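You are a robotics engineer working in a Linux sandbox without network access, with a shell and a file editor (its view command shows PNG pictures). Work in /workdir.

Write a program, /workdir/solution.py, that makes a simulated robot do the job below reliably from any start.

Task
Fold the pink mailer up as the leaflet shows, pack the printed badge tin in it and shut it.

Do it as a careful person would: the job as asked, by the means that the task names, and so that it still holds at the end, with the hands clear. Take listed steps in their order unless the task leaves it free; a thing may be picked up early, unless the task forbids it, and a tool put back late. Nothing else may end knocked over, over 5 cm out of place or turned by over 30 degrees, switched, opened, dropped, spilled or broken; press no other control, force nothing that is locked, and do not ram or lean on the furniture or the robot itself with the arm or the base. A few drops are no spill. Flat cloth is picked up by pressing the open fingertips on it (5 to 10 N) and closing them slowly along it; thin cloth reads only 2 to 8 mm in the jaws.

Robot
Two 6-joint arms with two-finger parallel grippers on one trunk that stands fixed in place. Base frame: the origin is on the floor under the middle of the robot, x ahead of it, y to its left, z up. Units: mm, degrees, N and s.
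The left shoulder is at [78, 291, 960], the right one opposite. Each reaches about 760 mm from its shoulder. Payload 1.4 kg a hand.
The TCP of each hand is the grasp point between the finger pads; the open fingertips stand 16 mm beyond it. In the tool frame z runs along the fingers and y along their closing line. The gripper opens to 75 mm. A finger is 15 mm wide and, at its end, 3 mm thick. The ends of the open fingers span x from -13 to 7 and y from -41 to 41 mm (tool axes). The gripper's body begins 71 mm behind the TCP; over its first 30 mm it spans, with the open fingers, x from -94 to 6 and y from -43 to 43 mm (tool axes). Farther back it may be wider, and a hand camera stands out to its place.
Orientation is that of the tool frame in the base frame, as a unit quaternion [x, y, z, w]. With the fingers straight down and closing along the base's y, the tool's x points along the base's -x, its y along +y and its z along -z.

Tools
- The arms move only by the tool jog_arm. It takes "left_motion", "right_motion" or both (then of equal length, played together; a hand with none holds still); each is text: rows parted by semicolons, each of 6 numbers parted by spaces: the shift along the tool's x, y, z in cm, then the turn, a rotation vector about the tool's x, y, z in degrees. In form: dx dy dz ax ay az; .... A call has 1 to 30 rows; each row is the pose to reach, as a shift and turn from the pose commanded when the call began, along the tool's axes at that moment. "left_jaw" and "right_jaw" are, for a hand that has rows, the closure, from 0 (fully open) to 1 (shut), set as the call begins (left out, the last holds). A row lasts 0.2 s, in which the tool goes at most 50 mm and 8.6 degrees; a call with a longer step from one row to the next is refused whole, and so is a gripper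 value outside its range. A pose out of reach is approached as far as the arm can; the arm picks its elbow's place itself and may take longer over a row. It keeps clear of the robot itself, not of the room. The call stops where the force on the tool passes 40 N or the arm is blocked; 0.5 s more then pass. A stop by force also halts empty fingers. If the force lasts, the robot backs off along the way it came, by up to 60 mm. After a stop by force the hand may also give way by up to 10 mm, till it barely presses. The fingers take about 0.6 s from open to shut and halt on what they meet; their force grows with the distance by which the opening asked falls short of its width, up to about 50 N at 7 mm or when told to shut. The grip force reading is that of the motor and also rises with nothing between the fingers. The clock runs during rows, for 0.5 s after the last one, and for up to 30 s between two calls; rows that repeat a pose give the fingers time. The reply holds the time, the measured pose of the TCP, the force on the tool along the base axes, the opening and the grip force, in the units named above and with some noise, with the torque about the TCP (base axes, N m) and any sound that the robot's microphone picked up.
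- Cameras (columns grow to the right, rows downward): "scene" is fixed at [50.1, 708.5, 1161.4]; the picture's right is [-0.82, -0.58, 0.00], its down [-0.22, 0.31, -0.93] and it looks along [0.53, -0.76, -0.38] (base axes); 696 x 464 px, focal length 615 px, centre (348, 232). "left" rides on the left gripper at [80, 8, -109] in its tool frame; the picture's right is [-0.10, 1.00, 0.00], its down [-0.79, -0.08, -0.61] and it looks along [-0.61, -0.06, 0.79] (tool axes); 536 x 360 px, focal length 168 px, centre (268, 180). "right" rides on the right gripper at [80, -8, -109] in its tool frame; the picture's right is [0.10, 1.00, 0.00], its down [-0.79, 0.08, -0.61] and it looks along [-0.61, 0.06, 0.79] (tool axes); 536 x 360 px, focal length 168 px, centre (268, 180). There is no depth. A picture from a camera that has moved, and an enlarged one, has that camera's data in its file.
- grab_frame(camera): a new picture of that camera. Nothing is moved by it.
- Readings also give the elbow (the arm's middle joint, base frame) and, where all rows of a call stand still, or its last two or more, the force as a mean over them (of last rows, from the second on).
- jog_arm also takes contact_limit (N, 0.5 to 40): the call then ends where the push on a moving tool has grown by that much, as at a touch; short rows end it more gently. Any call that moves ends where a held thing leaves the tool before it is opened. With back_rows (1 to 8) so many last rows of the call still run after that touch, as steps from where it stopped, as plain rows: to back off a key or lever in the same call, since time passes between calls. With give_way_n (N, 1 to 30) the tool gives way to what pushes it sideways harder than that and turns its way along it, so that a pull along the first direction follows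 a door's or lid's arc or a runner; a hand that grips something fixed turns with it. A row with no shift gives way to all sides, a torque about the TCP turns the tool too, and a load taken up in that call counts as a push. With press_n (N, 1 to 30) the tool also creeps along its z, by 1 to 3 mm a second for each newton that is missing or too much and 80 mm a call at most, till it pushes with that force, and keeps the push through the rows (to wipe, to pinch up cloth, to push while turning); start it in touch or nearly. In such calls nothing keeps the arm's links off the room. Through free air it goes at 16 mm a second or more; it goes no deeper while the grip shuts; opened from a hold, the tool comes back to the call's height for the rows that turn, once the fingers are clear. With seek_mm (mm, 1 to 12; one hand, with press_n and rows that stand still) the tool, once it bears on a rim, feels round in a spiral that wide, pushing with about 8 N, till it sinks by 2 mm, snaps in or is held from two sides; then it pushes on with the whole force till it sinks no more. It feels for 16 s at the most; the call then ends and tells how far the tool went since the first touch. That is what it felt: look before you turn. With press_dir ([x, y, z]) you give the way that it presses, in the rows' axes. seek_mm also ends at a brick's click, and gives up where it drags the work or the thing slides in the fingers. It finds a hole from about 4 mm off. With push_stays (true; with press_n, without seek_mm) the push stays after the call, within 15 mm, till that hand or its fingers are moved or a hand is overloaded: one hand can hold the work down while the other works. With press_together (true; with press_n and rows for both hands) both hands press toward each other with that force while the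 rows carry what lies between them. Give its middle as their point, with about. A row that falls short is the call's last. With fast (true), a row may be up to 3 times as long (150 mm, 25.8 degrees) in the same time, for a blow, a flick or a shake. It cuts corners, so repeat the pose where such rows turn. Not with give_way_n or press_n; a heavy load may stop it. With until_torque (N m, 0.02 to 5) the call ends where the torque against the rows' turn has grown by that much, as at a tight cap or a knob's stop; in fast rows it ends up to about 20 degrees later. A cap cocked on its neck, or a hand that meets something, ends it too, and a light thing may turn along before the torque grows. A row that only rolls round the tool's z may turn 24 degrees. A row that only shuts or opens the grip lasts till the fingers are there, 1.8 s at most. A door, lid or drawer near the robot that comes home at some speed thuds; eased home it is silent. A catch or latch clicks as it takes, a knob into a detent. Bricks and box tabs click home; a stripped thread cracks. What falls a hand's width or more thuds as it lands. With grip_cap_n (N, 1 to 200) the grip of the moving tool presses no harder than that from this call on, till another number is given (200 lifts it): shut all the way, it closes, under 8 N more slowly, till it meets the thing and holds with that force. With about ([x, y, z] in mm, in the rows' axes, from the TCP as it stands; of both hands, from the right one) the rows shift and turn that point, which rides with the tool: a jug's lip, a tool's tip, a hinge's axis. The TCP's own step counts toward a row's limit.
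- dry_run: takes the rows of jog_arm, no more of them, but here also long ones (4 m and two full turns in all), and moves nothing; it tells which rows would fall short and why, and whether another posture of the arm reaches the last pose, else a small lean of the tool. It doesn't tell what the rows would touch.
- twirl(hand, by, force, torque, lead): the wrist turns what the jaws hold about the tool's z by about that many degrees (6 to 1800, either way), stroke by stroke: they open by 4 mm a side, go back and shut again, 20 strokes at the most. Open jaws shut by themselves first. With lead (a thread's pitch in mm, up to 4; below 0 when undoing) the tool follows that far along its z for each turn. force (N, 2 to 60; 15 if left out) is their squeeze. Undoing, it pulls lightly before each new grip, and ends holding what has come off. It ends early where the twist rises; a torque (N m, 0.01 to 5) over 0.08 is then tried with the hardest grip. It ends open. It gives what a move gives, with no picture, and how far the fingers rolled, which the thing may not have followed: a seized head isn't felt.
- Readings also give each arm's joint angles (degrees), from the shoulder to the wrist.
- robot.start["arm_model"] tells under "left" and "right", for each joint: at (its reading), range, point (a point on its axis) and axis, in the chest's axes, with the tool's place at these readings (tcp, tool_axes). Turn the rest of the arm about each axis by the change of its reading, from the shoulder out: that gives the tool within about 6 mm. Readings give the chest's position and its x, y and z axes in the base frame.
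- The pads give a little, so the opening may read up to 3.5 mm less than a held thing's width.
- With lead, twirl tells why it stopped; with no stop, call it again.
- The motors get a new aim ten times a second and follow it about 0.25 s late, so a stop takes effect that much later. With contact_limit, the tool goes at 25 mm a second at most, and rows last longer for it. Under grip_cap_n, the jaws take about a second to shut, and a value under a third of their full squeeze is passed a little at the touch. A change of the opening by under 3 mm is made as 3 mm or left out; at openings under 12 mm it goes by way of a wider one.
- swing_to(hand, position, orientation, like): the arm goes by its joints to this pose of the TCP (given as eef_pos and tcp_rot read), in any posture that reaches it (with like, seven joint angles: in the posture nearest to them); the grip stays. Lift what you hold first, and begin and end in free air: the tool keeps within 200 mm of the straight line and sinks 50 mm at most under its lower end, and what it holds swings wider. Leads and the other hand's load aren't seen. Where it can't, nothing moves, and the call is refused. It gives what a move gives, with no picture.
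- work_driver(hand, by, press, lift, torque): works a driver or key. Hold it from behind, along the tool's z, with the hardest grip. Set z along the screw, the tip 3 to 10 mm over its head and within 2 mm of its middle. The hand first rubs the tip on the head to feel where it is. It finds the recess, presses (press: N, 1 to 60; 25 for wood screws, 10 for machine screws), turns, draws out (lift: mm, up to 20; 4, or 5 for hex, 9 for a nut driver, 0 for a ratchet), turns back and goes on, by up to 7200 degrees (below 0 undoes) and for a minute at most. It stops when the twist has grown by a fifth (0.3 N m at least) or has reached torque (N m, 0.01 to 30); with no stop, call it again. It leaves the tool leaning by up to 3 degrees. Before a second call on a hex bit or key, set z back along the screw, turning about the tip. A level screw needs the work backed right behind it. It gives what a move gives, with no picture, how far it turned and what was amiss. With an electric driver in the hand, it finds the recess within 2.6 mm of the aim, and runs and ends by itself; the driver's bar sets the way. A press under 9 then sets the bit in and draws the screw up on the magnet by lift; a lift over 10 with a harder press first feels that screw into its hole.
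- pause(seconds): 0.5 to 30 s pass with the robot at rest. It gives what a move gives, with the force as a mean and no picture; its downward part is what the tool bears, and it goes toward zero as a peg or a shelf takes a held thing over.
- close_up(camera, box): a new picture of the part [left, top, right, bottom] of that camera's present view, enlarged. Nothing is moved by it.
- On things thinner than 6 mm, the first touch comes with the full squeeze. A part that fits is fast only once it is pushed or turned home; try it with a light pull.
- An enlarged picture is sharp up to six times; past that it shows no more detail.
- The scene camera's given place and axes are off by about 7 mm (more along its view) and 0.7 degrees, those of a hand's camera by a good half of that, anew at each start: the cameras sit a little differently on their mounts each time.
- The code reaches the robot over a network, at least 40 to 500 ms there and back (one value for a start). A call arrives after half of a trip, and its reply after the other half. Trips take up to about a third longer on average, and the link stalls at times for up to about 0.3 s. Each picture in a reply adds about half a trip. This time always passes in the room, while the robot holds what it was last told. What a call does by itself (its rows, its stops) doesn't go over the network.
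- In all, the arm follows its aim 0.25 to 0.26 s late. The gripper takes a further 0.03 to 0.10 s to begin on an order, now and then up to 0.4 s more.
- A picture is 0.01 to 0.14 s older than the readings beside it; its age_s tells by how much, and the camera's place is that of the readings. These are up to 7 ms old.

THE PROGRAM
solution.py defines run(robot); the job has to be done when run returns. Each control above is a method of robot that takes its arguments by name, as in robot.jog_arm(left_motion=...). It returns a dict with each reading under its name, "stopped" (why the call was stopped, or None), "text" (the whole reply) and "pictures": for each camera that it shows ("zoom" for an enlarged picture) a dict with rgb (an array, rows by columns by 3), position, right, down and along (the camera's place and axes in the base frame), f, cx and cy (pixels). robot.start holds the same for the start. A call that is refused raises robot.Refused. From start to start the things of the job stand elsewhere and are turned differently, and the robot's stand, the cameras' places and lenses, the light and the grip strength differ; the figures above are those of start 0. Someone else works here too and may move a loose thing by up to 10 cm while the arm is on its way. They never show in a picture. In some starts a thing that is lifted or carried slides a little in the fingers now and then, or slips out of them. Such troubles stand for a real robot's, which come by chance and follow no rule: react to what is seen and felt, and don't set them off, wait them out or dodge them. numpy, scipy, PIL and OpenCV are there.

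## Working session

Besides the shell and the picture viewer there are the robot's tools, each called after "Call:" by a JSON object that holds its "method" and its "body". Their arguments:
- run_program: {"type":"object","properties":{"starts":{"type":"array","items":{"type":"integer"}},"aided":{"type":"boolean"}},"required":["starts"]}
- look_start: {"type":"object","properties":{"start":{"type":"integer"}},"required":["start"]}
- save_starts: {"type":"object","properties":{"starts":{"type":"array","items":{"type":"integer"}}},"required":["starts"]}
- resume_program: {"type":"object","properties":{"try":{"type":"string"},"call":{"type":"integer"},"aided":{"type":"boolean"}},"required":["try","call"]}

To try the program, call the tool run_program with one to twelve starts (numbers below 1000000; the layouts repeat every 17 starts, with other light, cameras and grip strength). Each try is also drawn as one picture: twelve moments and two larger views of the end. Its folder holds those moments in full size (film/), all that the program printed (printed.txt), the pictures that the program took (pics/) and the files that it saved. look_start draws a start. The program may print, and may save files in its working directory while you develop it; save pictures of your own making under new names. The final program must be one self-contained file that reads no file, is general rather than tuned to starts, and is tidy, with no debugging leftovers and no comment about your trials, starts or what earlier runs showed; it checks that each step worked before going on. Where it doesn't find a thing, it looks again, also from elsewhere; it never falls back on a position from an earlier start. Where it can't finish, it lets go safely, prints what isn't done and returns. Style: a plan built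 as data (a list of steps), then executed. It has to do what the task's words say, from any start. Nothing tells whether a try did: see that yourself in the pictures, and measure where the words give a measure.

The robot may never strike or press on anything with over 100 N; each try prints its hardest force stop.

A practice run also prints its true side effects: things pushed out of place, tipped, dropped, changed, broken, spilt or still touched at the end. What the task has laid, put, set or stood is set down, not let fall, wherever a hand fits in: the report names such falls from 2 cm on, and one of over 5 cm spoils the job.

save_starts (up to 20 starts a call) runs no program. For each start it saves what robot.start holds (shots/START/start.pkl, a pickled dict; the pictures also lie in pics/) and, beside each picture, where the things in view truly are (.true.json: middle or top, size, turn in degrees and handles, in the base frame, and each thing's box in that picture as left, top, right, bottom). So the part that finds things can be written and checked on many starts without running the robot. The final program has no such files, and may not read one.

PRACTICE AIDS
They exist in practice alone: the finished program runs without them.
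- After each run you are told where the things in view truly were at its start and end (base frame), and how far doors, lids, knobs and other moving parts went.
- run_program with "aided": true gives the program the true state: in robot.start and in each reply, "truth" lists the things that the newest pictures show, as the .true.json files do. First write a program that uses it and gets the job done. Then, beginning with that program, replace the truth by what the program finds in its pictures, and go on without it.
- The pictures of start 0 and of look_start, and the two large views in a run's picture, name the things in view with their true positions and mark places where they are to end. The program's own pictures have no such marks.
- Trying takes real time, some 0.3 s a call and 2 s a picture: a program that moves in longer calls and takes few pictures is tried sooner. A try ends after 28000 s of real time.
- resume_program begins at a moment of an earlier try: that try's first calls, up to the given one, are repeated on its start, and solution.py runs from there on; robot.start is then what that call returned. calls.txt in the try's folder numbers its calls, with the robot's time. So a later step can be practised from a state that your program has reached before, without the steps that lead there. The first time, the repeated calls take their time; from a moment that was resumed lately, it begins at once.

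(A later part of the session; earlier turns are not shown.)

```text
truly, at the start (base frame, mm): pink mailer middle [455.0, 126.0, 741.0], turned -94.0 degrees; printed badge tin middle [486.0, -176.0, 752.0], turned 115.0 degrees; pink mailer inside top [459.0, 126.0, 743.0], turned -94.0 degrees; pink mailer left front ear middle [381.0, 245.0, 741.0], turned to -0.0 degrees (shut 90.0, open 0.0); pink mailer front wall middle [372.0, 131.0, 741.0], turned to 0.0 degrees (shut 90.0, open 0.0); pink mailer left outer wall middle [462.0, 246.0, 741.0], turned to -0.0 degrees (shut 90.0, open 0.0); pink mailer left wall top middle [464.0, 276.0, 741.0], turned to 0.0 degrees (shut 90.0, open 0.0); pink mailer left inner wall middle [466.0, 305.0, 741.0], turned to 0.0 degrees (shut 90.0, open 0.0); pink mailer right front ear middle [366.0, 17.0, 741.0], turned to -0.0 degrees (shut 90.0, open 0.0); pink mailer left back ear middle [544.0, 235.0, 741.0], turned to 0.0 degrees (shut 90.0, open 0.0); pink mailer back wall middle [538.0, 121.0, 741.0], turned to -0.0 degrees (shut 90.0, open 0.0); pink mailer right outer wall middle [447.0, 6.0, 741.0], turned to -0.0 degrees (shut 90.0, open 0.0); pink mailer right wall top middle [445.0, -24.0, 741.0], turned to 0.0 degrees (shut 90.0, open 0.0); pink mailer right back ear middle [529.0, 6.0, 741.0], turned to 0.0 degrees (shut 90.0, open 0.0); pink mailer right inner wall middle [444.0, -53.0, 741.0], turned to 0.0 degrees (shut 90.0, open 0.0); pink mailer left lid wing middle [627.0, 217.0, 741.0], turned to 0.0 degrees (shut 90.0, open 0.0)
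truly, at the end (base frame, mm): pink mailer right wall top middle [379.0, -84.0, 795.0], turned to 89.9 degrees (shut 90.0, open 0.0); pink mailer left wall top middle [390.0, 96.0, 795.0], turned to 90.3 degrees (shut 90.0, open 0.0); pink mailer right outer wall middle [378.0, -87.0, 768.0], turned to 89.5 degrees (shut 90.0, open 0.0); pink mailer left outer wall middle [390.0, 99.0, 768.0], turned to 89.5 degrees (shut 90.0, open 0.0); pink mailer right lid wing middle [379.0, -76.0, 773.0], turned to 88.8 degrees (shut 90.0, open 0.0); pink mailer right inner wall middle [379.0, -80.0, 769.0], turned to 89.4 degrees (shut 90.0, open 0.0); pink mailer left inner wall middle [389.0, 92.0, 768.0], turned to 89.0 degrees (shut 90.0, open 0.0); pink mailer lid middle [385.0, 6.0, 792.0], turned to 91.3 degrees (shut 90.0, open 0.0); pink mailer front wall middle [327.0, 9.0, 768.0], turned to 89.3 degrees (shut 90.0, open 0.0)
truly, parts that move: pink mailer left front ear turns from 90 (shut) to 0 (open) degrees: -0 at the start, -30 to 172 on the way, 89.5 at the end; pink mailer front wall turns from 90 (shut) to 0 (open) degrees: 0 at the start, 0 to 147.2 on the way, 89.3 at the end; pink mailer left outer wall turns from 90 (shut) to 0 (open) degrees: -0 at the start, -0 to 90.5 on the way, 89.5 at the end; pink mailer left wall top turns from 90 (shut) to 0 (open) degrees: 0 at the start, 0 to 98.6 on the way, 90.3 at the end; pink mailer left inner wall turns from 90 (shut) to 0 (open) degrees: 0 at the start, 0 to 106.4 on the way, 89 at the end; pink mailer right front ear turns from 90 (shut) to 0 (open) degrees: -0 at the start, -28.6 to 172 on the way, 89.5 at the end; pink mailer left back ear turns from 90 (shut) to 0 (open) degrees: 0 at the start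, -29 to 169 on the way, 89.5 at the end; pink mailer back wall turns from 90 (shut) to 0 (open) degrees: -0 at the start, -0 to 148 on the way, 91.1 at the end
The mailer is folded, packed and shut.

start 143: the program ran to its end; ended at 1366 s after 576 calls; force stops 0; side effects: none; picture: runs/084_start143/film.png
truly, at the start (base frame, mm): pink mailer middle [414.0, 132.0, 741.0], turned -99.0 degrees; printed badge tin middle [447.0, -219.0, 752.0], turned 117.0 degrees; pink mailer inside top [418.0, 131.0, 743.0], turned -99.0 degrees; pink mailer front wall middle [332.0, 144.0, 741.0], turned to 0.0 degrees (shut 90.0, open 0.0); pink mailer left front ear middle [350.0, 257.0, 741.0], turned to -0.0 degrees (shut 90.0, open 0.0); pink mailer right front ear middle [316.0, 31.0, 741.0], turned to -0.0 degrees (shut 90.0, open 0.0); pink mailer left outer wall middle [432.0, 250.0, 741.0], turned to -0.0 degrees (shut 90.0, open 0.0); pink mailer left wall top middle [437.0, 280.0, 741.0], turned to 0.0 degrees (shut 90.0, open 0.0); pink mailer right outer wall middle [396.0, 13.0, 741.0], turned to -0.0 degrees (shut 90.0, open 0.0); pink mailer left inner wall middle [441.0, 309.0, 741.0], turned to 0.0 degrees (shut 90.0, open 0.0); pink mailer back wall middle [496.0, 119.0, 741.0], turned to -0.0 degrees (shut 90.0, open 0.0); pink mailer right wall top middle [391.0, -16.0, 741.0], turned to 0.0 degrees (shut 90.0, open 0.0); pink mailer left back ear middle [512.0, 233.0, 741.0], turned to 0.0 degrees (shut 90.0, open 0.0); pink mailer right inner wall middle [387.0, -45.0, 741.0], turned to 0.0 degrees (shut 90.0, open 0.0); pink mailer right back ear middle [477.0, 6.0, 741.0], turned to 0.0 degrees (shut 90.0, open 0.0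); pink mailer lid middle [576.0, 107.0, 741.0], turned to -0.0 degrees (shut 90.0, open 0.0)
truly, at the end (base frame, mm): pink mailer middle [398.0, -9.0, 741.0], turned -96.0 degrees; pink mailer right wall top middle [388.0, -98.0, 795.0], turned to 89.8 degrees (shut 90.0, open 0.0); pink mailer left wall top middle [408.0, 81.0, 795.0], turned to 89.8 degrees (shut 90.0, open 0.0); pink mailer right outer wall middle [388.0, -102.0, 768.0], turned to 89.5 degrees (shut 90.0, open 0.0); pink mailer left outer wall middle [408.0, 84.0, 768.0], turned to 89.5 degrees (shut 90.0, open 0.0); pink mailer right lid wing middle [389.0, -91.0, 773.0], turned to 88.8 degrees (shut 90.0, open 0.0); pink mailer left inner wall middle [407.0, 77.0, 769.0], turned to 89.4 degrees (shut 90.0, open 0.0); pink mailer lid middle [399.0, -9.0, 792.0], turned to 91.3 degrees (shut 90.0, open 0.0); pink mailer front wall middle [342.0, -3.0, 768.0], turned to 89.4 degrees (shut 90.0, open 0.0); pink mailer back wall middle [454.0, -15.0, 768.0], turned to 91.1 degrees (shut 90.0, open 0.0)
truly, parts that move: pink mailer front wall turns from 90 (shut) to 0 (open) degrees: 0 at the start, 0 to 148.2 on the way, 89.4 at the end; pink mailer left front ear turns from 90 (shut) to 0 (open) degrees: -0 at the start, -34.1 to 172 on the way, 89.5 at the end; pink mailer right front ear turns from 90 (shut) to 0 (open) degrees: -0 at the start, -32.9 to 172 on the way, 89.5 at the end; pink mailer left outer wall turns from 90 (shut) to 0 (open) degrees: -0 at the start, -0 to 90.5 on the way, 89.5 at the end; pink mailer left wall top turns from 90 (shut) to 0 (open) degrees: 0 at the start, 0 to 98.5 on the way, 89.8 at the end; pink mailer right outer wall turns from 90 (shut) to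 0 (open) degrees: -0 at the start, -0 to 90.5 on the way, 89.5 at the end; pink mailer left inner wall turns from 90 (shut) to 0 (open) degrees: 0 at the start, 0 to 105.1 on the way, 89.4 at the end; pink mailer back wall turns from 90 (shut) to 0 (open) degrees: -0 at the start, -0 to 147.9 on the way, 91.1 at the end
The mailer is folded, packed and shut.

start 340004: the program ran to its end; ended at 1936 s after 721 calls; force stops 0; side effects: none; picture: runs/084_start340004/film.png
truly, at the start (base frame, mm): pink mailer middle [369.0, 231.0, 741.0], turned 35.0 degrees; printed badge tin middle [361.0, -168.0, 752.0], turned 177.0 degrees; pink mailer inside top [366.0, 234.0, 743.0], turned 35.0 degrees; pink mailer left front ear middle [321.0, 98.0, 741.0], turned to -0.0 degrees (shut 90.0, open 0.0); pink mailer back wall middle [321.0, 299.0, 741.0], turned to -0.0 degrees (shut 90.0, open 0.0); pink mailer left inner wall middle [222.0, 128.0, 741.0], turned to 0.0 degrees (shut 90.0, open 0.0); pink mailer left wall top middle [246.0, 145.0, 741.0], turned to 0.0 degrees (shut 90.0, open 0.0); pink mailer left back ear middle [228.0, 232.0, 741.0], turned to 0.0 degrees (shut 90.0, open 0.0); pink mailer left outer wall middle [270.0, 162.0, 741.0], turned to -0.0 degrees (shut 90.0, open 0.0); pink mailer lid middle [275.0, 366.0, 741.0], turned to -0.0 degrees (shut 90.0, open 0.0); pink mailer right back ear middle [416.0, 363.0, 741.0], turned to 0.0 degrees (shut 90.0, open 0.0); pink mailer front wall middle [416.0, 163.0, 741.0], turned to 0.0 degrees (shut 90.0, open 0.0); pink mailer right outer wall middle [467.0, 299.0, 741.0], turned to -0.0 degrees (shut 90.0, open 0.0); pink mailer left lid wing middle [191.0, 309.0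, 741.0], turned to 0.0 degrees (shut 90.0, open 0.0); pink mailer right lid wing middle [357.0, 424.0, 741.0], turned to 0.0 degrees (shut 90.0, open 0.0); pink mailer right wall top middle [492.0, 316.0, 741.0], turned to 0.0 degrees (shut 90.0, open 0.0)
truly, at the end (base frame, mm): pink mailer middle [391.0, 5.0, 741.0], turned -93.0 degrees; pink mailer right wall top middle [386.0, -85.0, 795.0], turned to 88.5 degrees (shut 90.0, open 0.0); pink mailer left wall top middle [396.0, 95.0, 795.0], turned to 89.6 degrees (shut 90.0, open 0.0); pink mailer right outer wall middle [386.0, -88.0, 768.0], turned to 89.5 degrees (shut 90.0, open 0.0); pink mailer right lid wing middle [387.0, -77.0, 773.0], turned to 88.9 degrees (shut 90.0, open 0.0); pink mailer left outer wall middle [396.0, 99.0, 768.0], turned to 89.5 degrees (shut 90.0, open 0.0); pink mailer right inner wall middle [386.0, -81.0, 769.0], turned to 90.8 degrees (shut 90.0, open 0.0); pink mailer left inner wall middle [396.0, 91.0, 769.0], turned to 89.6 degrees (shut 90.0, open 0.0); pink mailer lid middle [392.0, 5.0, 792.0], turned to 91.2 degrees (shut 90.0, open 0.0); pink mailer front wall middle [334.0, 8.0, 768.0], turned to 89.3 degrees (shut 90.0, open 0.0); mailer leaflet middle [658.0, 223.0, 873.0], turned -100.0 degrees
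truly, parts that move: pink mailer left front ear turns from 90 (shut) to 0 (open) degrees: -0 at the start, -39 to 172 on the way, 89.5 at the end; pink mailer back wall turns from 90 (shut) to 0 (open) degrees: -0 at the start, -0 to 148.3 on the way, 91.2 at the end; pink mailer left inner wall turns from 90 (shut) to 0 (open) degrees: 0 at the start, 0 to 107.7 on the way, 89.6 at the end; pink mailer left wall top turns from 90 (shut) to 0 (open) degrees: 0 at the start, -0.4 to 98.7 on the way, 89.6 at the end; pink mailer left back ear turns from 90 (shut) to 0 (open) degrees: 0 at the start, -31.2 to 171.8 on the way, 89.5 at the end; pink mailer left outer wall turns from 90 (shut) to 0 (open) degrees: -0 at the start, -8.6 to 90.5 on the way, 89.5 at the end; pink mailer lid turns from 90 (shut) to 0 (open) degrees: -0 at the start, -6.6 to 91.2 on the way, 91.2 at the end; pink mailer right back ear turns from 90 (shut) to 0 (open) degrees: 0 at the start, -29 to 172 on the way, 89.5 at the end
The mailer is folded, packed and shut.

start 697004: the program ran to its end; ended at 1641 s after 670 calls; force stops 0; side effects: none; picture: runs/084_start697004/film.png
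truly, at the start (base frame, mm): pink mailer middle [369.0, 231.0, 741.0], turned 35.0 degrees; printed badge tin middle [361.0, -168.0, 752.0], turned 177.0 degrees; pink mailer inside top [366.0, 234.0, 743.0], turned 35.0 degrees; pink mailer left front ear middle [321.0, 98.0, 741.0], turned to -0.0 degrees (shut 90.0, open 0.0); pink mailer back wall middle [321.0, 299.0, 741.0], turned to -0.0 degrees (shut 90.0, open 0.0); pink mailer left inner wall middle [222.0, 128.0, 741.0], turned to 0.0 degrees (shut 90.0, open 0.0); pink mailer left wall top middle [246.0, 145.0, 741.0], turned to 0.0 degrees (shut 90.0, open 0.0); pink mailer lid middle [275.0, 366.0, 741.0], turned to -0.0 degrees (shut 90.0, open 0.0); pink mailer right back ear middle [416.0, 363.0, 741.0], turned to 0.0 degrees (shut 90.0, open 0.0); pink mailer left outer wall middle [270.0, 162.0, 741.0], turned to -0.0 degrees (shut 90.0, open 0.0); pink mailer right lid wing middle [357.0, 424.0, 741.0], turned to 0.0 degrees (shut 90.0, open 0.0); pink mailer left back ear middle [228.0, 232.0, 741.0], turned to 0.0 degrees (shut 90.0, open 0.0); pink mailer right outer wall middle [467.0, 299.0, 741.0], turned to -0.0 degrees (shut 90.0, open 0.0); pink mailer left lid wing middle [191.0, 309.0, 741.0], turned to 0.0 degrees (shut 90.0, open 0.0); pink mailer right wall top middle [492.0, 316.0, 741.0], turned to 0.0 degrees (shut 90.0, open 0.0); pink mailer tuck flap middle [230.0, 429.0, 741.0], turned to -0.0 degrees (shut 90.0, open 0.0)
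truly, at the end (base frame, mm): pink mailer right wall top middle [382.0, -85.0, 795.0], turned to 89.4 degrees (shut 90.0, open 0.0); pink mailer left wall top middle [397.0, 95.0, 795.0], turned to 89.6 degrees (shut 90.0, open 0.0); pink mailer right outer wall middle [382.0, -89.0, 768.0], turned to 89.5 degrees (shut 90.0, open 0.0); pink mailer right lid wing middle [383.0, -77.0, 773.0], turned to 88.8 degrees (shut 90.0, open 0.0); pink mailer left outer wall middle [397.0, 98.0, 768.0], turned to 89.5 degrees (shut 90.0, open 0.0); pink mailer right inner wall middle [382.0, -81.0, 769.0], turned to 89.8 degrees (shut 90.0, open 0.0); pink mailer left inner wall middle [397.0, 91.0, 769.0], turned to 89.7 degrees (shut 90.0, open 0.0); pink mailer lid middle [390.0, 5.0, 792.0], turned to 91.3 degrees (shut 90.0, open 0.0); pink mailer front wall middle [333.0, 9.0, 768.0], turned to 89.4 degrees (shut 90.0, open 0.0); mailer leaflet middle [658.0, 223.0, 873.0], turned -100.0 degrees
truly, parts that move: pink mailer left front ear turns from 90 (shut) to 0 (open) degrees: -0 at the start, -34.1 to 171.8 on the way, 89.5 at the end; pink mailer back wall turns from 90 (shut) to 0 (open) degrees: -0 at the start, -0 to 148.1 on the way, 91.1 at the end; pink mailer left inner wall turns from 90 (shut) to 0 (open) degrees: 0 at the start, 0 to 106.2 on the way, 89.7 at the end; pink mailer left wall top turns from 90 (shut) to 0 (open) degrees: 0 at the start, -0.3 to 98.4 on the way, 89.6 at the end; pink mailer lid turns from 90 (shut) to 0 (open) degrees: -0 at the start, -6.4 to 91.3 on the way, 91.3 at the end; pink mailer right back ear turns from 90 (shut) to 0 (open) degrees: 0 at the start, -28 to 172 on the way, 89.5 at the end; pink mailer left outer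 wall turns from 90 (shut) to 0 (open) degrees: -0 at the start, -9.6 to 90.5 on the way, 89.5 at the end; pink mailer right lid wing turns from 90 (shut) to 0 (open) degrees: 0 at the start, 0 to 165.5 on the way, 88.8 at the end
The mailer is folded, packed and shut.

start 510011: the program ran to its end; ended at 1551 s after 636 calls; force stops 0; side effects: none; picture: runs/084_start510011/film.png
truly, at the start (base frame, mm): pink mailer middle [480.0, 286.0, 741.0], turned 61.0 degrees; printed badge tin middle [523.0, -117.0, 752.0], turned -58.0 degrees; pink mailer inside top [477.0, 288.0, 743.0], turned 61.0 degrees; pink mailer left lid wing middle [286.0, 278.0, 741.0], turned to 0.0 degrees (shut 90.0, open 0.0); pink mailer lid middle [336.0, 366.0, 741.0], turned to -0.0 degrees (shut 90.0, open 0.0); pink mailer left back ear middle [353.0, 225.0, 741.0], turned to 0.0 degrees (shut 90.0, open 0.0); pink mailer back wall middle [407.0, 326.0, 741.0], turned to -0.0 degrees (shut 90.0, open 0.0); pink mailer tuck flap middle [268.0, 403.0, 741.0], turned to -0.0 degrees (shut 90.0, open 0.0); pink mailer left outer wall middle [422.0, 181.0, 741.0], turned to -0.0 degrees (shut 90.0, open 0.0); pink mailer left wall top middle [408.0, 155.0, 741.0], turned to 0.0 degrees (shut 90.0, open 0.0); pink mailer right lid wing middle [384.0, 455.0, 741.0], turned to 0.0 degrees (shut 90.0, open 0.0); pink mailer left inner wall middle [394.0, 129.0, 741.0], turned to 0.0 degrees (shut 90.0, open 0.0); pink mailer right back ear middle [464.0, 426.0, 741.0], turned to 0.0 degrees (shut 90.0, open 0.0); pink mailer left front ear middle [496.0, 146.0, 741.0], turned to -0.0 degrees (shut 90.0, open 0.0); pink mailer right outer wall middle [538.0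, 391.0, 741.0], turned to -0.0 degrees (shut 90.0, open 0.0); pink mailer front wall middle [553.0, 246.0, 741.0], turned to 0.0 degrees (shut 90.0, open 0.0)
truly, at the end (base frame, mm): pink mailer right wall top middle [374.0, -88.0, 795.0], turned to 89.9 degrees (shut 90.0, open 0.0); pink mailer left wall top middle [384.0, 92.0, 795.0], turned to 89.9 degrees (shut 90.0, open 0.0); pink mailer right outer wall middle [374.0, -92.0, 768.0], turned to 89.5 degrees (shut 90.0, open 0.0); pink mailer left outer wall middle [384.0, 95.0, 768.0], turned to 89.5 degrees (shut 90.0, open 0.0); pink mailer right lid wing middle [375.0, -81.0, 773.0], turned to 88.9 degrees (shut 90.0, open 0.0); pink mailer right inner wall middle [374.0, -85.0, 768.0], turned to 89.3 degrees (shut 90.0, open 0.0); pink mailer left inner wall middle [384.0, 88.0, 769.0], turned to 89.3 degrees (shut 90.0, open 0.0); pink mailer lid middle [380.0, 2.0, 792.0], turned to 91.3 degrees (shut 90.0, open 0.0); pink mailer front wall middle [322.0, 5.0, 768.0], turned to 89.4 degrees (shut 90.0, open 0.0)
truly, parts that move: pink mailer left lid wing turns from 90 (shut) to 0 (open) degrees: 0 at the start, 0 to 165.1 on the way, 88.8 at the end; pink mailer lid turns from 90 (shut) to 0 (open) degrees: -0 at the start, -5.5 to 91.3 on the way, 91.3 at the end; pink mailer left back ear turns from 90 (shut) to 0 (open) degrees: 0 at the start, -28.2 to 167.8 on the way, 89.5 at the end; pink mailer back wall turns from 90 (shut) to 0 (open) degrees: -0 at the start, -0 to 148 on the way, 91.1 at the end; pink mailer tuck flap turns from 90 (shut) to 0 (open) degrees: -0 at the start, -17.2 to 138 on the way, 88.2 at the end; pink mailer left outer wall turns from 90 (shut) to 0 (open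) degrees: -0 at the start, -0 to 90.5 on the way, 89.5 at the end; pink mailer left wall top turns from 90 (shut) to 0 (open) degrees: 0 at the start, 0 to 98.5 on the way, 89.9 at the end; pink mailer right lid wing turns from 90 (shut) to 0 (open) degrees: 0 at the start, 0 to 167.3 on the way, 88.9 at the end
The mailer is folded, packed and shut.

start 209878: the program ran to its end; ended at 1344 s after 607 calls; force stops 0; side effects: none; picture: runs/084_start209878/film.png
truly, at the start (base frame, mm): pink mailer middle [420.0, 148.0, 741.0], turned -98.0 degrees; printed badge tin middle [464.0, -148.0, 752.0], turned -80.0 degrees; pink mailer inside top [424.0, 148.0, 743.0], turned -98.0 degrees; pink mailer left front ear middle [356.0, 273.0, 741.0], turned to -0.0 degrees (shut 90.0, open 0.0); pink mailer front wall middle [338.0, 160.0, 741.0], turned to 0.0 degrees (shut 90.0, open 0.0); pink mailer left outer wall middle [437.0, 267.0, 741.0], turned to -0.0 degrees (shut 90.0, open 0.0); pink mailer left wall top middle [441.0, 297.0, 741.0], turned to 0.0 degrees (shut 90.0, open 0.0); pink mailer left inner wall middle [446.0, 326.0, 741.0], turned to 0.0 degrees (shut 90.0, open 0.0); pink mailer right front ear middle [323.0, 46.0, 741.0], turned to -0.0 degrees (shut 90.0, open 0.0); pink mailer left back ear middle [517.0, 250.0, 741.0], turned to 0.0 degrees (shut 90.0, open 0.0); pink mailer back wall middle [503.0, 136.0, 741.0], turned to -0.0 degrees (shut 90.0, open 0.0); pink mailer right outer wall middle [403.0, 29.0, 741.0], turned to -0.0 degrees (shut 90.0, open 0.0); pink mailer right wall top middle [399.0, 0.0, 741.0], turned to 0.0 degrees (shut 90.0, open 0.0); pink mailer right back ear middle [485.0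, 23.0, 741.0], turned to 0.0 degrees (shut 90.0, open 0.0); pink mailer right inner wall middle [395.0, -29.0, 741.0], turned to 0.0 degrees (shut 90.0, open 0.0); pink mailer left lid wing middle [599.0, 225.0, 741.0], turned to 0.0 degrees (shut 90.0, open 0.0)
truly, at the end (base frame, mm): pink mailer middle [379.0, 0.0, 741.0], turned -94.0 degrees; pink mailer right wall top middle [372.0, -90.0, 795.0], turned to 89.9 degrees (shut 90.0, open 0.0); pink mailer left wall top middle [386.0, 90.0, 795.0], turned to 90.0 degrees (shut 90.0, open 0.0); pink mailer right outer wall middle [372.0, -93.0, 768.0], turned to 89.5 degrees (shut 90.0, open 0.0); pink mailer left outer wall middle [386.0, 94.0, 768.0], turned to 89.5 degrees (shut 90.0, open 0.0); pink mailer right lid wing middle [373.0, -82.0, 773.0], turned to 88.8 degrees (shut 90.0, open 0.0); pink mailer right inner wall middle [373.0, -86.0, 768.0], turned to 89.3 degrees (shut 90.0, open 0.0); pink mailer left inner wall middle [385.0, 86.0, 768.0], turned to 89.2 degrees (shut 90.0, open 0.0); pink mailer lid middle [380.0, 0.0, 792.0], turned to 91.4 degrees (shut 90.0, open 0.0); pink mailer front wall middle [322.0, 5.0, 768.0], turned to 89.4 degrees (shut 90.0, open 0.0); pink mailer back wall middle [435.0, -4.0, 768.0], turned to 91.0 degrees (shut 90.0, open 0.0)
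truly, parts that move: pink mailer left front ear turns from 90 (shut) to 0 (open) degrees: -0 at the start, -51 to 172 on the way, 89.5 at the end; pink mailer front wall turns from 90 (shut) to 0 (open) degrees: 0 at the start, 0 to 152.9 on the way, 89.4 at the end; pink mailer left outer wall turns from 90 (shut) to 0 (open) degrees: -0 at the start, -3.2 to 90.5 on the way, 89.5 at the end; pink mailer left wall top turns from 90 (shut) to 0 (open) degrees: 0 at the start, 0 to 98.6 on the way, 90 at the end; pink mailer left inner wall turns from 90 (shut) to 0 (open) degrees: 0 at the start, 0 to 106.4 on the way, 89.2 at the end; pink mailer right front ear turns from 90 (shut) to 0 (open) degrees: -0 at the start, -50.8 to 172 on the way, 89.5 at the end; pink mailer left back ear turns from 90 (shut) to 0 (open) degrees: 0 at the start, -28.1 to 172 on the way, 89.5 at the end; pink mailer back wall turns from 90 (shut) to 0 (open) degrees: -0 at the start, -0 to 148 on the way, 91 at the end
The mailer is folded, packed and shut.

start 850000: the program ran to its end; ended at 1364 s after 586 calls; force stops 0; side effects: none; picture: runs/084_start850000/film.png
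truly, at the start (base frame, mm): pink mailer middle [453.0, 84.0, 741.0], turned -43.0 degrees; printed badge tin middle [498.0, -179.0, 752.0], turned 51.0 degrees; pink mailer inside top [455.0, 87.0, 743.0], turned -43.0 degrees; pink mailer left front ear middle [313.0, 102.0, 741.0], turned to -0.0 degrees (shut 90.0, open 0.0); pink mailer left wall top middle [343.0, 186.0, 741.0], turned to 0.0 degrees (shut 90.0, open 0.0); pink mailer left outer wall middle [365.0, 166.0, 741.0], turned to -0.0 degrees (shut 90.0, open 0.0); pink mailer left inner wall middle [321.0, 206.0, 741.0], turned to 0.0 degrees (shut 90.0, open 0.0); pink mailer front wall middle [396.0, 23.0, 741.0], turned to 0.0 degrees (shut 90.0, open 0.0); pink mailer left back ear middle [424.0, 222.0, 741.0], turned to 0.0 degrees (shut 90.0, open 0.0); pink mailer back wall middle [509.0, 145.0, 741.0], turned to -0.0 degrees (shut 90.0, open 0.0); pink mailer left lid wing middle [491.0, 274.0, 741.0], turned to 0.0 degrees (shut 90.0, open 0.0); pink mailer right front ear middle [481.0, -54.0, 741.0], turned to -0.0 degrees (shut 90.0, open 0.0); pink mailer lid middle [564.0, 205.0, 741.0], turned to -0.0 degrees (shut 90.0, open 0.0); pink mailer right outer wall middle [541.0, 2.0, 741.0], turned to -0.0 degrees (shut 90.0, open 0.0); pink mailer right back ear middle [592.0, 66.0, 741.0], turned to 0.0 degrees (shut 90.0, open 0.0); pink mailer right wall top middle [563.0, -18.0, 741.0], turned to 0.0 degrees (shut 90.0, open 0.0)
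truly, at the end (base frame, mm): pink mailer right wall top middle [373.0, -91.0, 795.0], turned to 89.9 degrees (shut 90.0, open 0.0); pink mailer left wall top middle [391.0, 89.0, 795.0], turned to 89.9 degrees (shut 90.0, open 0.0); pink mailer right outer wall middle [373.0, -94.0, 768.0], turned to 89.5 degrees (shut 90.0, open 0.0); pink mailer left outer wall middle [391.0, 92.0, 768.0], turned to 89.5 degrees (shut 90.0, open 0.0); pink mailer right lid wing middle [374.0, -83.0, 773.0], turned to 88.8 degrees (shut 90.0, open 0.0); pink mailer right inner wall middle [373.0, -87.0, 769.0], turned to 89.4 degrees (shut 90.0, open 0.0); pink mailer left inner wall middle [391.0, 85.0, 768.0], turned to 89.3 degrees (shut 90.0, open 0.0); pink mailer lid middle [383.0, -1.0, 792.0], turned to 91.3 degrees (shut 90.0, open 0.0); pink mailer front wall middle [325.0, 5.0, 768.0], turned to 89.4 degrees (shut 90.0, open 0.0)
truly, parts that move: pink mailer left front ear turns from 90 (shut) to 0 (open) degrees: -0 at the start, -39.7 to 172 on the way, 89.5 at the end; pink mailer left wall top turns from 90 (shut) to 0 (open) degrees: 0 at the start, 0 to 98.5 on the way, 89.9 at the end; pink mailer left outer wall turns from 90 (shut) to 0 (open) degrees: -0 at the start, -0 to 90.5 on the way, 89.5 at the end; pink mailer left inner wall turns from 90 (shut) to 0 (open) degrees: 0 at the start, 0 to 108.9 on the way, 89.3 at the end; pink mailer front wall turns from 90 (shut) to 0 (open) degrees: 0 at the start, 0 to 149.8 on the way, 89.4 at the end; pink mailer left back ear turns from 90 (shut) to 0 (open) degrees: 0 at the start, -30.3 to 171.9 on the way, 89.5 at the end; pink mailer back wall turns from 90 (shut) to 0 (open) degrees: -0 at the start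, -0 to 148.4 on the way, 91.1 at the end; pink mailer left lid wing turns from 90 (shut) to 0 (open) degrees: 0 at the start, 0 to 165.2 on the way, 88.8 at the end
The mailer is folded, packed and shut.

start 132217: the program ran to its end; ended at 1378 s after 587 calls; force stops 0; side effects: none; picture: runs/084_start132217/film.png
truly, at the start (base frame, mm): pink mailer middle [373.0, 115.0, 741.0], turned -54.0 degrees; printed badge tin middle [403.0, -208.0, 752.0], turned 65.0 degrees; pink mailer inside top [376.0, 118.0, 743.0], turned -54.0 degrees; pink mailer left outer wall middle [302.0, 212.0, 741.0], turned to -0.0 degrees (shut 90.0, open 0.0); pink mailer left back ear middle [371.0, 256.0, 741.0], turned to 0.0 degrees (shut 90.0, open 0.0); pink mailer back wall middle [440.0, 164.0, 741.0], turned to -0.0 degrees (shut 90.0, open 0.0); pink mailer left wall top middle [284.0, 236.0, 741.0], turned to 0.0 degrees (shut 90.0, open 0.0); pink mailer left front ear middle [239.0, 159.0, 741.0], turned to -0.0 degrees (shut 90.0, open 0.0); pink mailer front wall middle [306.0, 66.0, 741.0], turned to 0.0 degrees (shut 90.0, open 0.0); pink mailer left inner wall middle [267.0, 260.0, 741.0], turned to 0.0 degrees (shut 90.0, open 0.0); pink mailer left lid wing middle [447.0, 295.0, 741.0], turned to 0.0 degrees (shut 90.0, open 0.0); pink mailer lid middle [506.0, 213.0, 741.0], turned to -0.0 degrees (shut 90.0, open 0.0); pink mailer right outer wall middle [444.0, 18.0, 741.0], turned to -0.0 degrees (shut 90.0, open 0.0); pink mailer right back ear middle [507.0, 71.0, 741.0], turned to 0.0 degrees (shut 90.0, open 0.0); pink mailer right front ear middle [375.0, -25.0, 741.0], turned to -0.0 degrees (shut 90.0, open 0.0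); pink mailer right wall top middle [462.0, -6.0, 741.0], turned to 0.0 degrees (shut 90.0, open 0.0)
truly, at the end (base frame, mm): pink mailer middle [381.0, 9.0, 741.0], turned -94.0 degrees; pink mailer left wall top middle [388.0, 99.0, 795.0], turned to 90.1 degrees (shut 90.0, open 0.0); pink mailer right wall top middle [375.0, -81.0, 795.0], turned to 89.6 degrees (shut 90.0, open 0.0); pink mailer left outer wall middle [388.0, 102.0, 768.0], turned to 89.5 degrees (shut 90.0, open 0.0); pink mailer right outer wall middle [374.0, -84.0, 768.0], turned to 89.5 degrees (shut 90.0, open 0.0); pink mailer right lid wing middle [375.0, -73.0, 773.0], turned to 88.8 degrees (shut 90.0, open 0.0); pink mailer left inner wall middle [387.0, 95.0, 768.0], turned to 89.2 degrees (shut 90.0, open 0.0); pink mailer right inner wall middle [375.0, -77.0, 769.0], turned to 89.6 degrees (shut 90.0, open 0.0); pink mailer lid middle [382.0, 9.0, 792.0], turned to 91.3 degrees (shut 90.0, open 0.0); pink mailer front wall middle [324.0, 13.0, 768.0], turned to 89.4 degrees (shut 90.0, open 0.0); mailer leaflet middle [727.0, 187.0, 873.0], turned -84.0 degrees
truly, parts that move: pink mailer left outer wall turns from 90 (shut) to 0 (open) degrees: -0 at the start, -0 to 90.5 on the way, 89.5 at the end; pink mailer left back ear turns from 90 (shut) to 0 (open) degrees: 0 at the start, -30.9 to 171.9 on the way, 89.5 at the end; pink mailer back wall turns from 90 (shut) to 0 (open) degrees: -0 at the start, -0 to 148.8 on the way, 91.1 at the end; pink mailer left wall top turns from 90 (shut) to 0 (open) degrees: 0 at the start, 0 to 98.3 on the way, 90.1 at the end; pink mailer left front ear turns from 90 (shut) to 0 (open) degrees: -0 at the start, -52 to 172 on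 the way, 89.5 at the end; pink mailer front wall turns from 90 (shut) to 0 (open) degrees: 0 at the start, 0 to 153.3 on the way, 89.4 at the end; pink mailer left inner wall turns from 90 (shut) to 0 (open) degrees: 0 at the start, 0 to 108 on the way, 89.2 at the end; pink mailer left lid wing turns from 90 (shut) to 0 (open) degrees: 0 at the start, 0 to 164.9 on the way, 88.8 at the end
The mailer is folded, packed and shut.

start 944436: the program ran to its end; ended at 1310 s after 588 calls; force stops 0; side effects: none; picture: runs/084_start944436/film.png
truly, at the start (base frame, mm): pink mailer middle [372.0, 339.0, 741.0], turned -60.0 degrees; printed badge tin middle [361.0, -11.0, 752.0], turned -26.0 degrees; pink mailer inside top [375.0, 341.0, 743.0], turned -60.0 degrees; pink mailer left front ear middle [243.0, 397.0, 741.0], turned to -0.0 degrees (shut 90.0, open 0.0); pink mailer front wall middle [300.0, 298.0, 741.0], turned to 0.0 degrees (shut 90.0, open 0.0); pink mailer left outer wall middle [311.0, 443.0, 741.0], turned to -0.0 degrees (shut 90.0, open 0.0); pink mailer left wall top middle [296.0, 469.0, 741.0], turned to 0.0 degrees (shut 90.0, open 0.0); pink mailer right front ear middle [359.0, 199.0, 741.0], turned to -0.0 degrees (shut 90.0, open 0.0); pink mailer left inner wall middle [282.0, 494.0, 741.0], turned to 0.0 degrees (shut 90.0, open 0.0); pink mailer left back ear middle [385.0, 479.0, 741.0], turned to 0.0 degrees (shut 90.0, open 0.0); pink mailer right inner wall middle [462.0, 184.0, 741.0], turned to 0.0 degrees (shut 90.0, open 0.0); pink mailer back wall middle [444.0, 381.0, 741.0], turned to -0.0 degrees (shut 90.0, open 0.0); pink mailer right wall top middle [447.0, 210.0, 741.0], turned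 to 0.0 degrees (shut 90.0, open 0.0); pink mailer right outer wall middle [432.0, 236.0, 741.0], turned to -0.0 degrees (shut 90.0, open 0.0); pink mailer left lid wing middle [464.0, 510.0, 741.0], turned to 0.0 degrees (shut 90.0, open 0.0); pink mailer right back ear middle [500.0, 281.0, 741.0], turned to 0.0 degrees (shut 90.0, open 0.0)
truly, at the end (base frame, mm): pink mailer middle [391.0, 7.0, 741.0], turned -95.0 degrees; pink mailer right wall top middle [383.0, -83.0, 795.0], turned to 90.0 degrees (shut 90.0, open 0.0); pink mailer left wall top middle [400.0, 96.0, 795.0], turned to 90.3 degrees (shut 90.0, open 0.0); pink mailer right outer wall middle [383.0, -87.0, 768.0], turned to 89.5 degrees (shut 90.0, open 0.0); pink mailer left outer wall middle [400.0, 100.0, 768.0], turned to 89.5 degrees (shut 90.0, open 0.0); pink mailer right lid wing middle [384.0, -75.0, 773.0], turned to 88.8 degrees (shut 90.0, open 0.0); pink mailer right inner wall middle [383.0, -79.0, 768.0], turned to 89.2 degrees (shut 90.0, open 0.0); pink mailer left inner wall middle [399.0, 93.0, 768.0], turned to 89.0 degrees (shut 90.0, open 0.0); pink mailer lid middle [392.0, 7.0, 792.0], turned to 91.5 degrees (shut 90.0, open 0.0); pink mailer front wall middle [335.0, 12.0, 768.0], turned to 89.4 degrees (shut 90.0, open 0.0); mailer leaflet middle [720.0, 181.0, 873.0], turned -94.0 degrees
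truly, parts that move: pink mailer left front ear turns from 90 (shut) to 0 (open) degrees: -0 at the start, -35.9 to 172 on the way, 89.5 at the end; pink mailer front wall turns from 90 (shut) to 0 (open) degrees: 0 at the start, 0 to 148.8 on the way, 89.4 at the end; pink mailer left outer wall turns from 90 (shut) to 0 (open) degrees: -0 at the start, -0 to 90.5 on the way, 89.5 at the end; pink mailer left wall top turns from 90 (shut) to 0 (open) degrees: 0 at the start, 0 to 98.8 on the way, 90.3 at the end; pink mailer right front ear turns from 90 (shut) to 0 (open) degrees: -0 at the start, -35 to 172 on the way, 89.5 at the end; pink mailer left inner wall turns from 90 (shut) to 0 (open) degrees: 0 at the start, 0 to 106 on the way, 89 at the end; pink mailer left back ear turns from 90 (shut) to 0 (open) degrees: 0 at the start, -30.5 to 170.7 on the way, 89.5 at the end; pink mailer right inner wall turns from 90 (shut) to 0 (open) degrees: 0 at the start, 0 to 109.3 on the way, 89.2 at the end
The mailer is folded, packed and shut.
```

```bash
cd /workdir; cat > tmp/t5.py <<'E'
from PIL import Image, ImageDraw
import glob,os
ds=sorted(glob.glob('runs/084_*'))
W=Image.new('RGB',(4*450,6*302))
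for i,d in enumerate(ds):
    calls=[l.split() for l in open(d+'/calls.txt')]
    g={int(c[0]) for c in calls if 'grab_frame' in c}
    p={int(os.path.basename(f).split('_')[0]):f for f in glob.glob(d+'/pics/*_right.png')}
    lone=[n for n in sorted(p) if n in g and n-1 not in g and n+1 not in g]
    pair=[n for n in sorted(g) if n+1 in g]
    pick=[n for n in lone if n>0.6*len(calls) and min([m for m in g if m>n],default=0) in pair]
    print(d,len(calls),pick)
    n=pick[0]
    a=Image.open(p[n]).convert('RGB').resize((450,302))
    fs=sorted(glob.glob(d+'/film/*.*g'))
    b=Image.open(d+'/film.png').convert('RGB').crop((970,400,1270,600)).resize((450,302),Image.LANCZOS)
    x,y=900*(i%2),302*(i//2)
    W.paste(a,(x,y));W.paste(b,(x+450,y))
    ImageDraw.Draw(W).text((x+5,y+5),f'{d[9:]} call {n}',fill='yellow')
W.save('tmp/t5.png')
E
python3 tmp/t5.py; cmp solution.py runs/084_start138/solution.py && cmp solution.py runs/083_start127/solution.py && echo "same file as tried"; wc -l solution.py; grep -n -E "open\(|pickle|truth|imwrite|\.save|np\.load|sleep|print\(|^import|^from" solution.py; grep -n "#" solution.py | cut -c1-150; python3 -m pyflakes solution.py 2>&1 | head -5
```

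```text
runs/084_start132217 587 []
same file as tried
1955 solution.py
2:import contextlib
3:import itertools
4:import math
5:import re
6:from collections import namedtuple
8:import cv2
9:import numpy as np
10:from scipy.optimize import least_squares, minimize
11:from scipy.spatial.transform import Rotation
1953:            print(f"Stopped: {setback}. Not done: " + "; ".join(left.name for left in PLAN[number:]) + ".")
1955:    print("The mailer is folded, packed and shut.")
13:# ---------------------------------------------------------------- poses (mm, degrees)
80:# ---------------------------------------------------------------- the arms' geometry
166:# ---------------------------------------------------------------- the mailer's geometry
167:# Its frame: origin on the table under the middle of its floor, x to its right, y toward the lid.
168:# A crease's angle is 0 in the flat blank and 90 in the shut box.
283:# ---------------------------------------------------------------- moving the arms
287:# An arm's errors: its joints' offsets, their sag under the hand's weight, the shoulder's shift, the camera's mount.
425:            # Card that snaps may jolt a resting hand, or be taken for a thing that has left the fingers.
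472:# ---------------------------------------------------------------- seeing the mailer
656:# ---------------------------------------------------------------- finding things, and the arms' errors
822:# ---------------------------------------------------------------- tool poses in the mailer's frame
865:# ---------------------------------------------------------------- the robot at work
869:# Stances from which a hand's camera sees the mailer: out to its side, y, z, tilt, lean, spin.
1002:# ---------------------------------------------------------------- looking round and laying the work out
1144:# ---------------------------------------------------------------- the tin
1244:# ---------------------------------------------------------------- holding the mailer
1342:# ---------------------------------------------------------------- the back and front walls and their ears
1548:# ---------------------------------------------------------------- the side walls
1619:    # The card's snap as it is pinched flat may stop the arm.
1654:    # A box that has shifted has dodged the push.
1664:# ---------------------------------------------------------------- packing
1693:# ---------------------------------------------------------------- the lid
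1874:# ---------------------------------------------------------------- the plan
1876:# A step's goal is a test, or the ranges in which creases have to rest; a step without one checks itself.
python3.13: No module named pyflakesTraceback (most recent call last):
  File "/workdir/tmp/t5.py", line 13, in <module>
    n=pick[0]
      ~~~~^^^
IndexError: list index out of range
```

View /workdir/tmp/t5.png

```text
The path /workdir/tmp/t5.png does not exist. Please provide a valid path.
```

```bash
cd /workdir; d=runs/084_start132217; ls $d; ls $d/pics | wc -l; ls $d/pics/*.png | xargs -n1 basename | tail -70 | tr '\n' ' '; ls $d/film | tr '\n' ' '; grep grab $d/calls.txt | tail -70 | awk '{printf "%s ",$1}'
```

```text
calls.txt
film
film.png
pics
printed.txt
solution.py
302
341_right.png 343_right.png 346_left.png 347_right.png 349_left.png 350_right.png 362_left.png 363_right.png 365_left.png 366_right.png 378_left.png 379_right.png 381_left.png 382_right.png 405_left.png 406_right.png 408_left.png 409_right.png 416_left.png 417_right.png 419_left.png 420_right.png 442_left.png 443_right.png 445_left.png 446_right.png 452_left.png 453_right.png 455_left.png 456_right.png 459_right.png 472_right.png 474_left.png 475_right.png 477_left.png 478_right.png 489_left.png 491_left.png 501_left.png 503_left.png 513_left.png 515_left.png 520_left.png 521_right.png 523_left.png 524_right.png 534_right.png 536_right.png 547_right.png 549_right.png 558_right.png 560_right.png 572_right.png 574_right.png 583_right.png 585_right.png 591_right.png 593_right.png 598_left.png 599_right.png 601_left.png 602_right.png 612_left.png 613_right.png 615_left.png 616_right.png 642_left.png 643_right.png 645_left.png 646_right.png 00_0s.png 01_48s.png 02_92s.png 03_149s.png 04_213s.png 05_343s.png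 06_475s.png 07_691s.png 08_811s.png 09_999s.png 10_1167s.png 11_1378s.png 294 296 299 300 302 303 314 315 317 318 329 330 332 333 355 356 358 359 365 366 368 369 390 391 393 394 400 401 403 404 406 419 421 422 424 425 435 437 447 449 458 460 465 466 468 469 479 481 491 493 502 504 515 517 526 528 533 535 540 541 543 544 554 555 557 558 582 583 585 586 
```

```bash
cd /workdir; cat > tmp/t5.py <<'E'
from PIL import Image, ImageDraw
import glob,os
ds=sorted(glob.glob('runs/084_*'))
W=Image.new('RGB',(4*450,6*302))
for i,d in enumerate(ds):
    P=sorted((int(os.path.basename(f).split('_')[0]),f.split('_')[-1][0],f) for f in glob.glob(d+'/pics/*.png'))
    s=''.join(p[1] for p in P)
    k=s.rfind('rrlrlrll')+1
    print(d,s[-62:],P[k][0])
    a=Image.open(P[k][2]).convert('RGB').resize((450,302))
    b=Image.open(sorted(glob.glob(d+'/film/*.png'))[-1]).convert('RGB').resize((450,302),Image.LANCZOS)
    x,y=900*(i%2),302*(i//2)
    W.paste(a,(x,y));W.paste(b,(x+450,y))
    ImageDraw.Draw(W).text((x+5,y+5),f'{d[9:]} pic {P[k][0]}',fill='yellow')
W.save('tmp/t5.png')
E
python3 tmp/t5.py
```

```text
runs/084_start132217 lrlrlrlrlrlrlrlrlrlrlrrrlrlrlllllllrlrrrrrrrrrrrrrlrlrlrlrlrlr 472
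runs/084_start138 lrlrlrlrlrlrlrlrlrlrlrrrlrlrlllllllrlrrrrrrrrrrrrrlrlrlrlrlrlr 535
runs/084_start139 lrlrlrlrlrlrlrlrlrlrlrrrlrlrlllllllrlrrrrrrrrrrrrrlrlrlrlrlrlr 501
runs/084_start141 lrlrlrlrlrlrlrlrlrlrlrrrlrlrlllllllrlrrrrrrrrrrrrrlrlrlrlrlrlr 461
runs/084_start142 lrlrlrlrlrlrlrlrlrlrlrrrlrlrlllllllrlrrrrrrrrrrrrrlrlrlrlrlrlr 482
runs/084_start143 lrlrlrlrlrlrlrlrlrlrlrrrlrlrlllllllrlrrrrrrrrrrrrrlrlrlrlrlrlr 457
runs/084_start209878 rlrlrlrlrlrrlrlrrlrlrrrrlrlrlllllllrlrrrrrrrrrrrrrlrlrlrlrlrlr 491
runs/084_start340004 lrlrlrlrlrlrlrlrlrlrlrrrlrlrlllllllrlrrrrrrrrrrrrrlrlrlrlrlrlr 608
runs/084_start510011 lrlrlrlrlrlrlrlrlrlrlrrrlrlrlllllllrlrrrrrrrrrrrrrlrlrlrlrlrlr 522
runs/084_start697004 lrlrlrlrlrlrlrlrlrlrlrrrlrlrlllllllrlrrrrrrrrrrrrrlrlrlrlrlrlr 554
runs/084_start850000 lrlrlrlrlrlrlrlrlrlrlrrrlrlrlllllllrlrrrrrrrrrrrrrlrlrlrlrlrlr 472
runs/084_start944436 lrlrlrlrlrlrlrlrlrlrlrrrlrlrlllllllrlrrrrrrrrrrrrrlrlrlrlrlrlr 472
```

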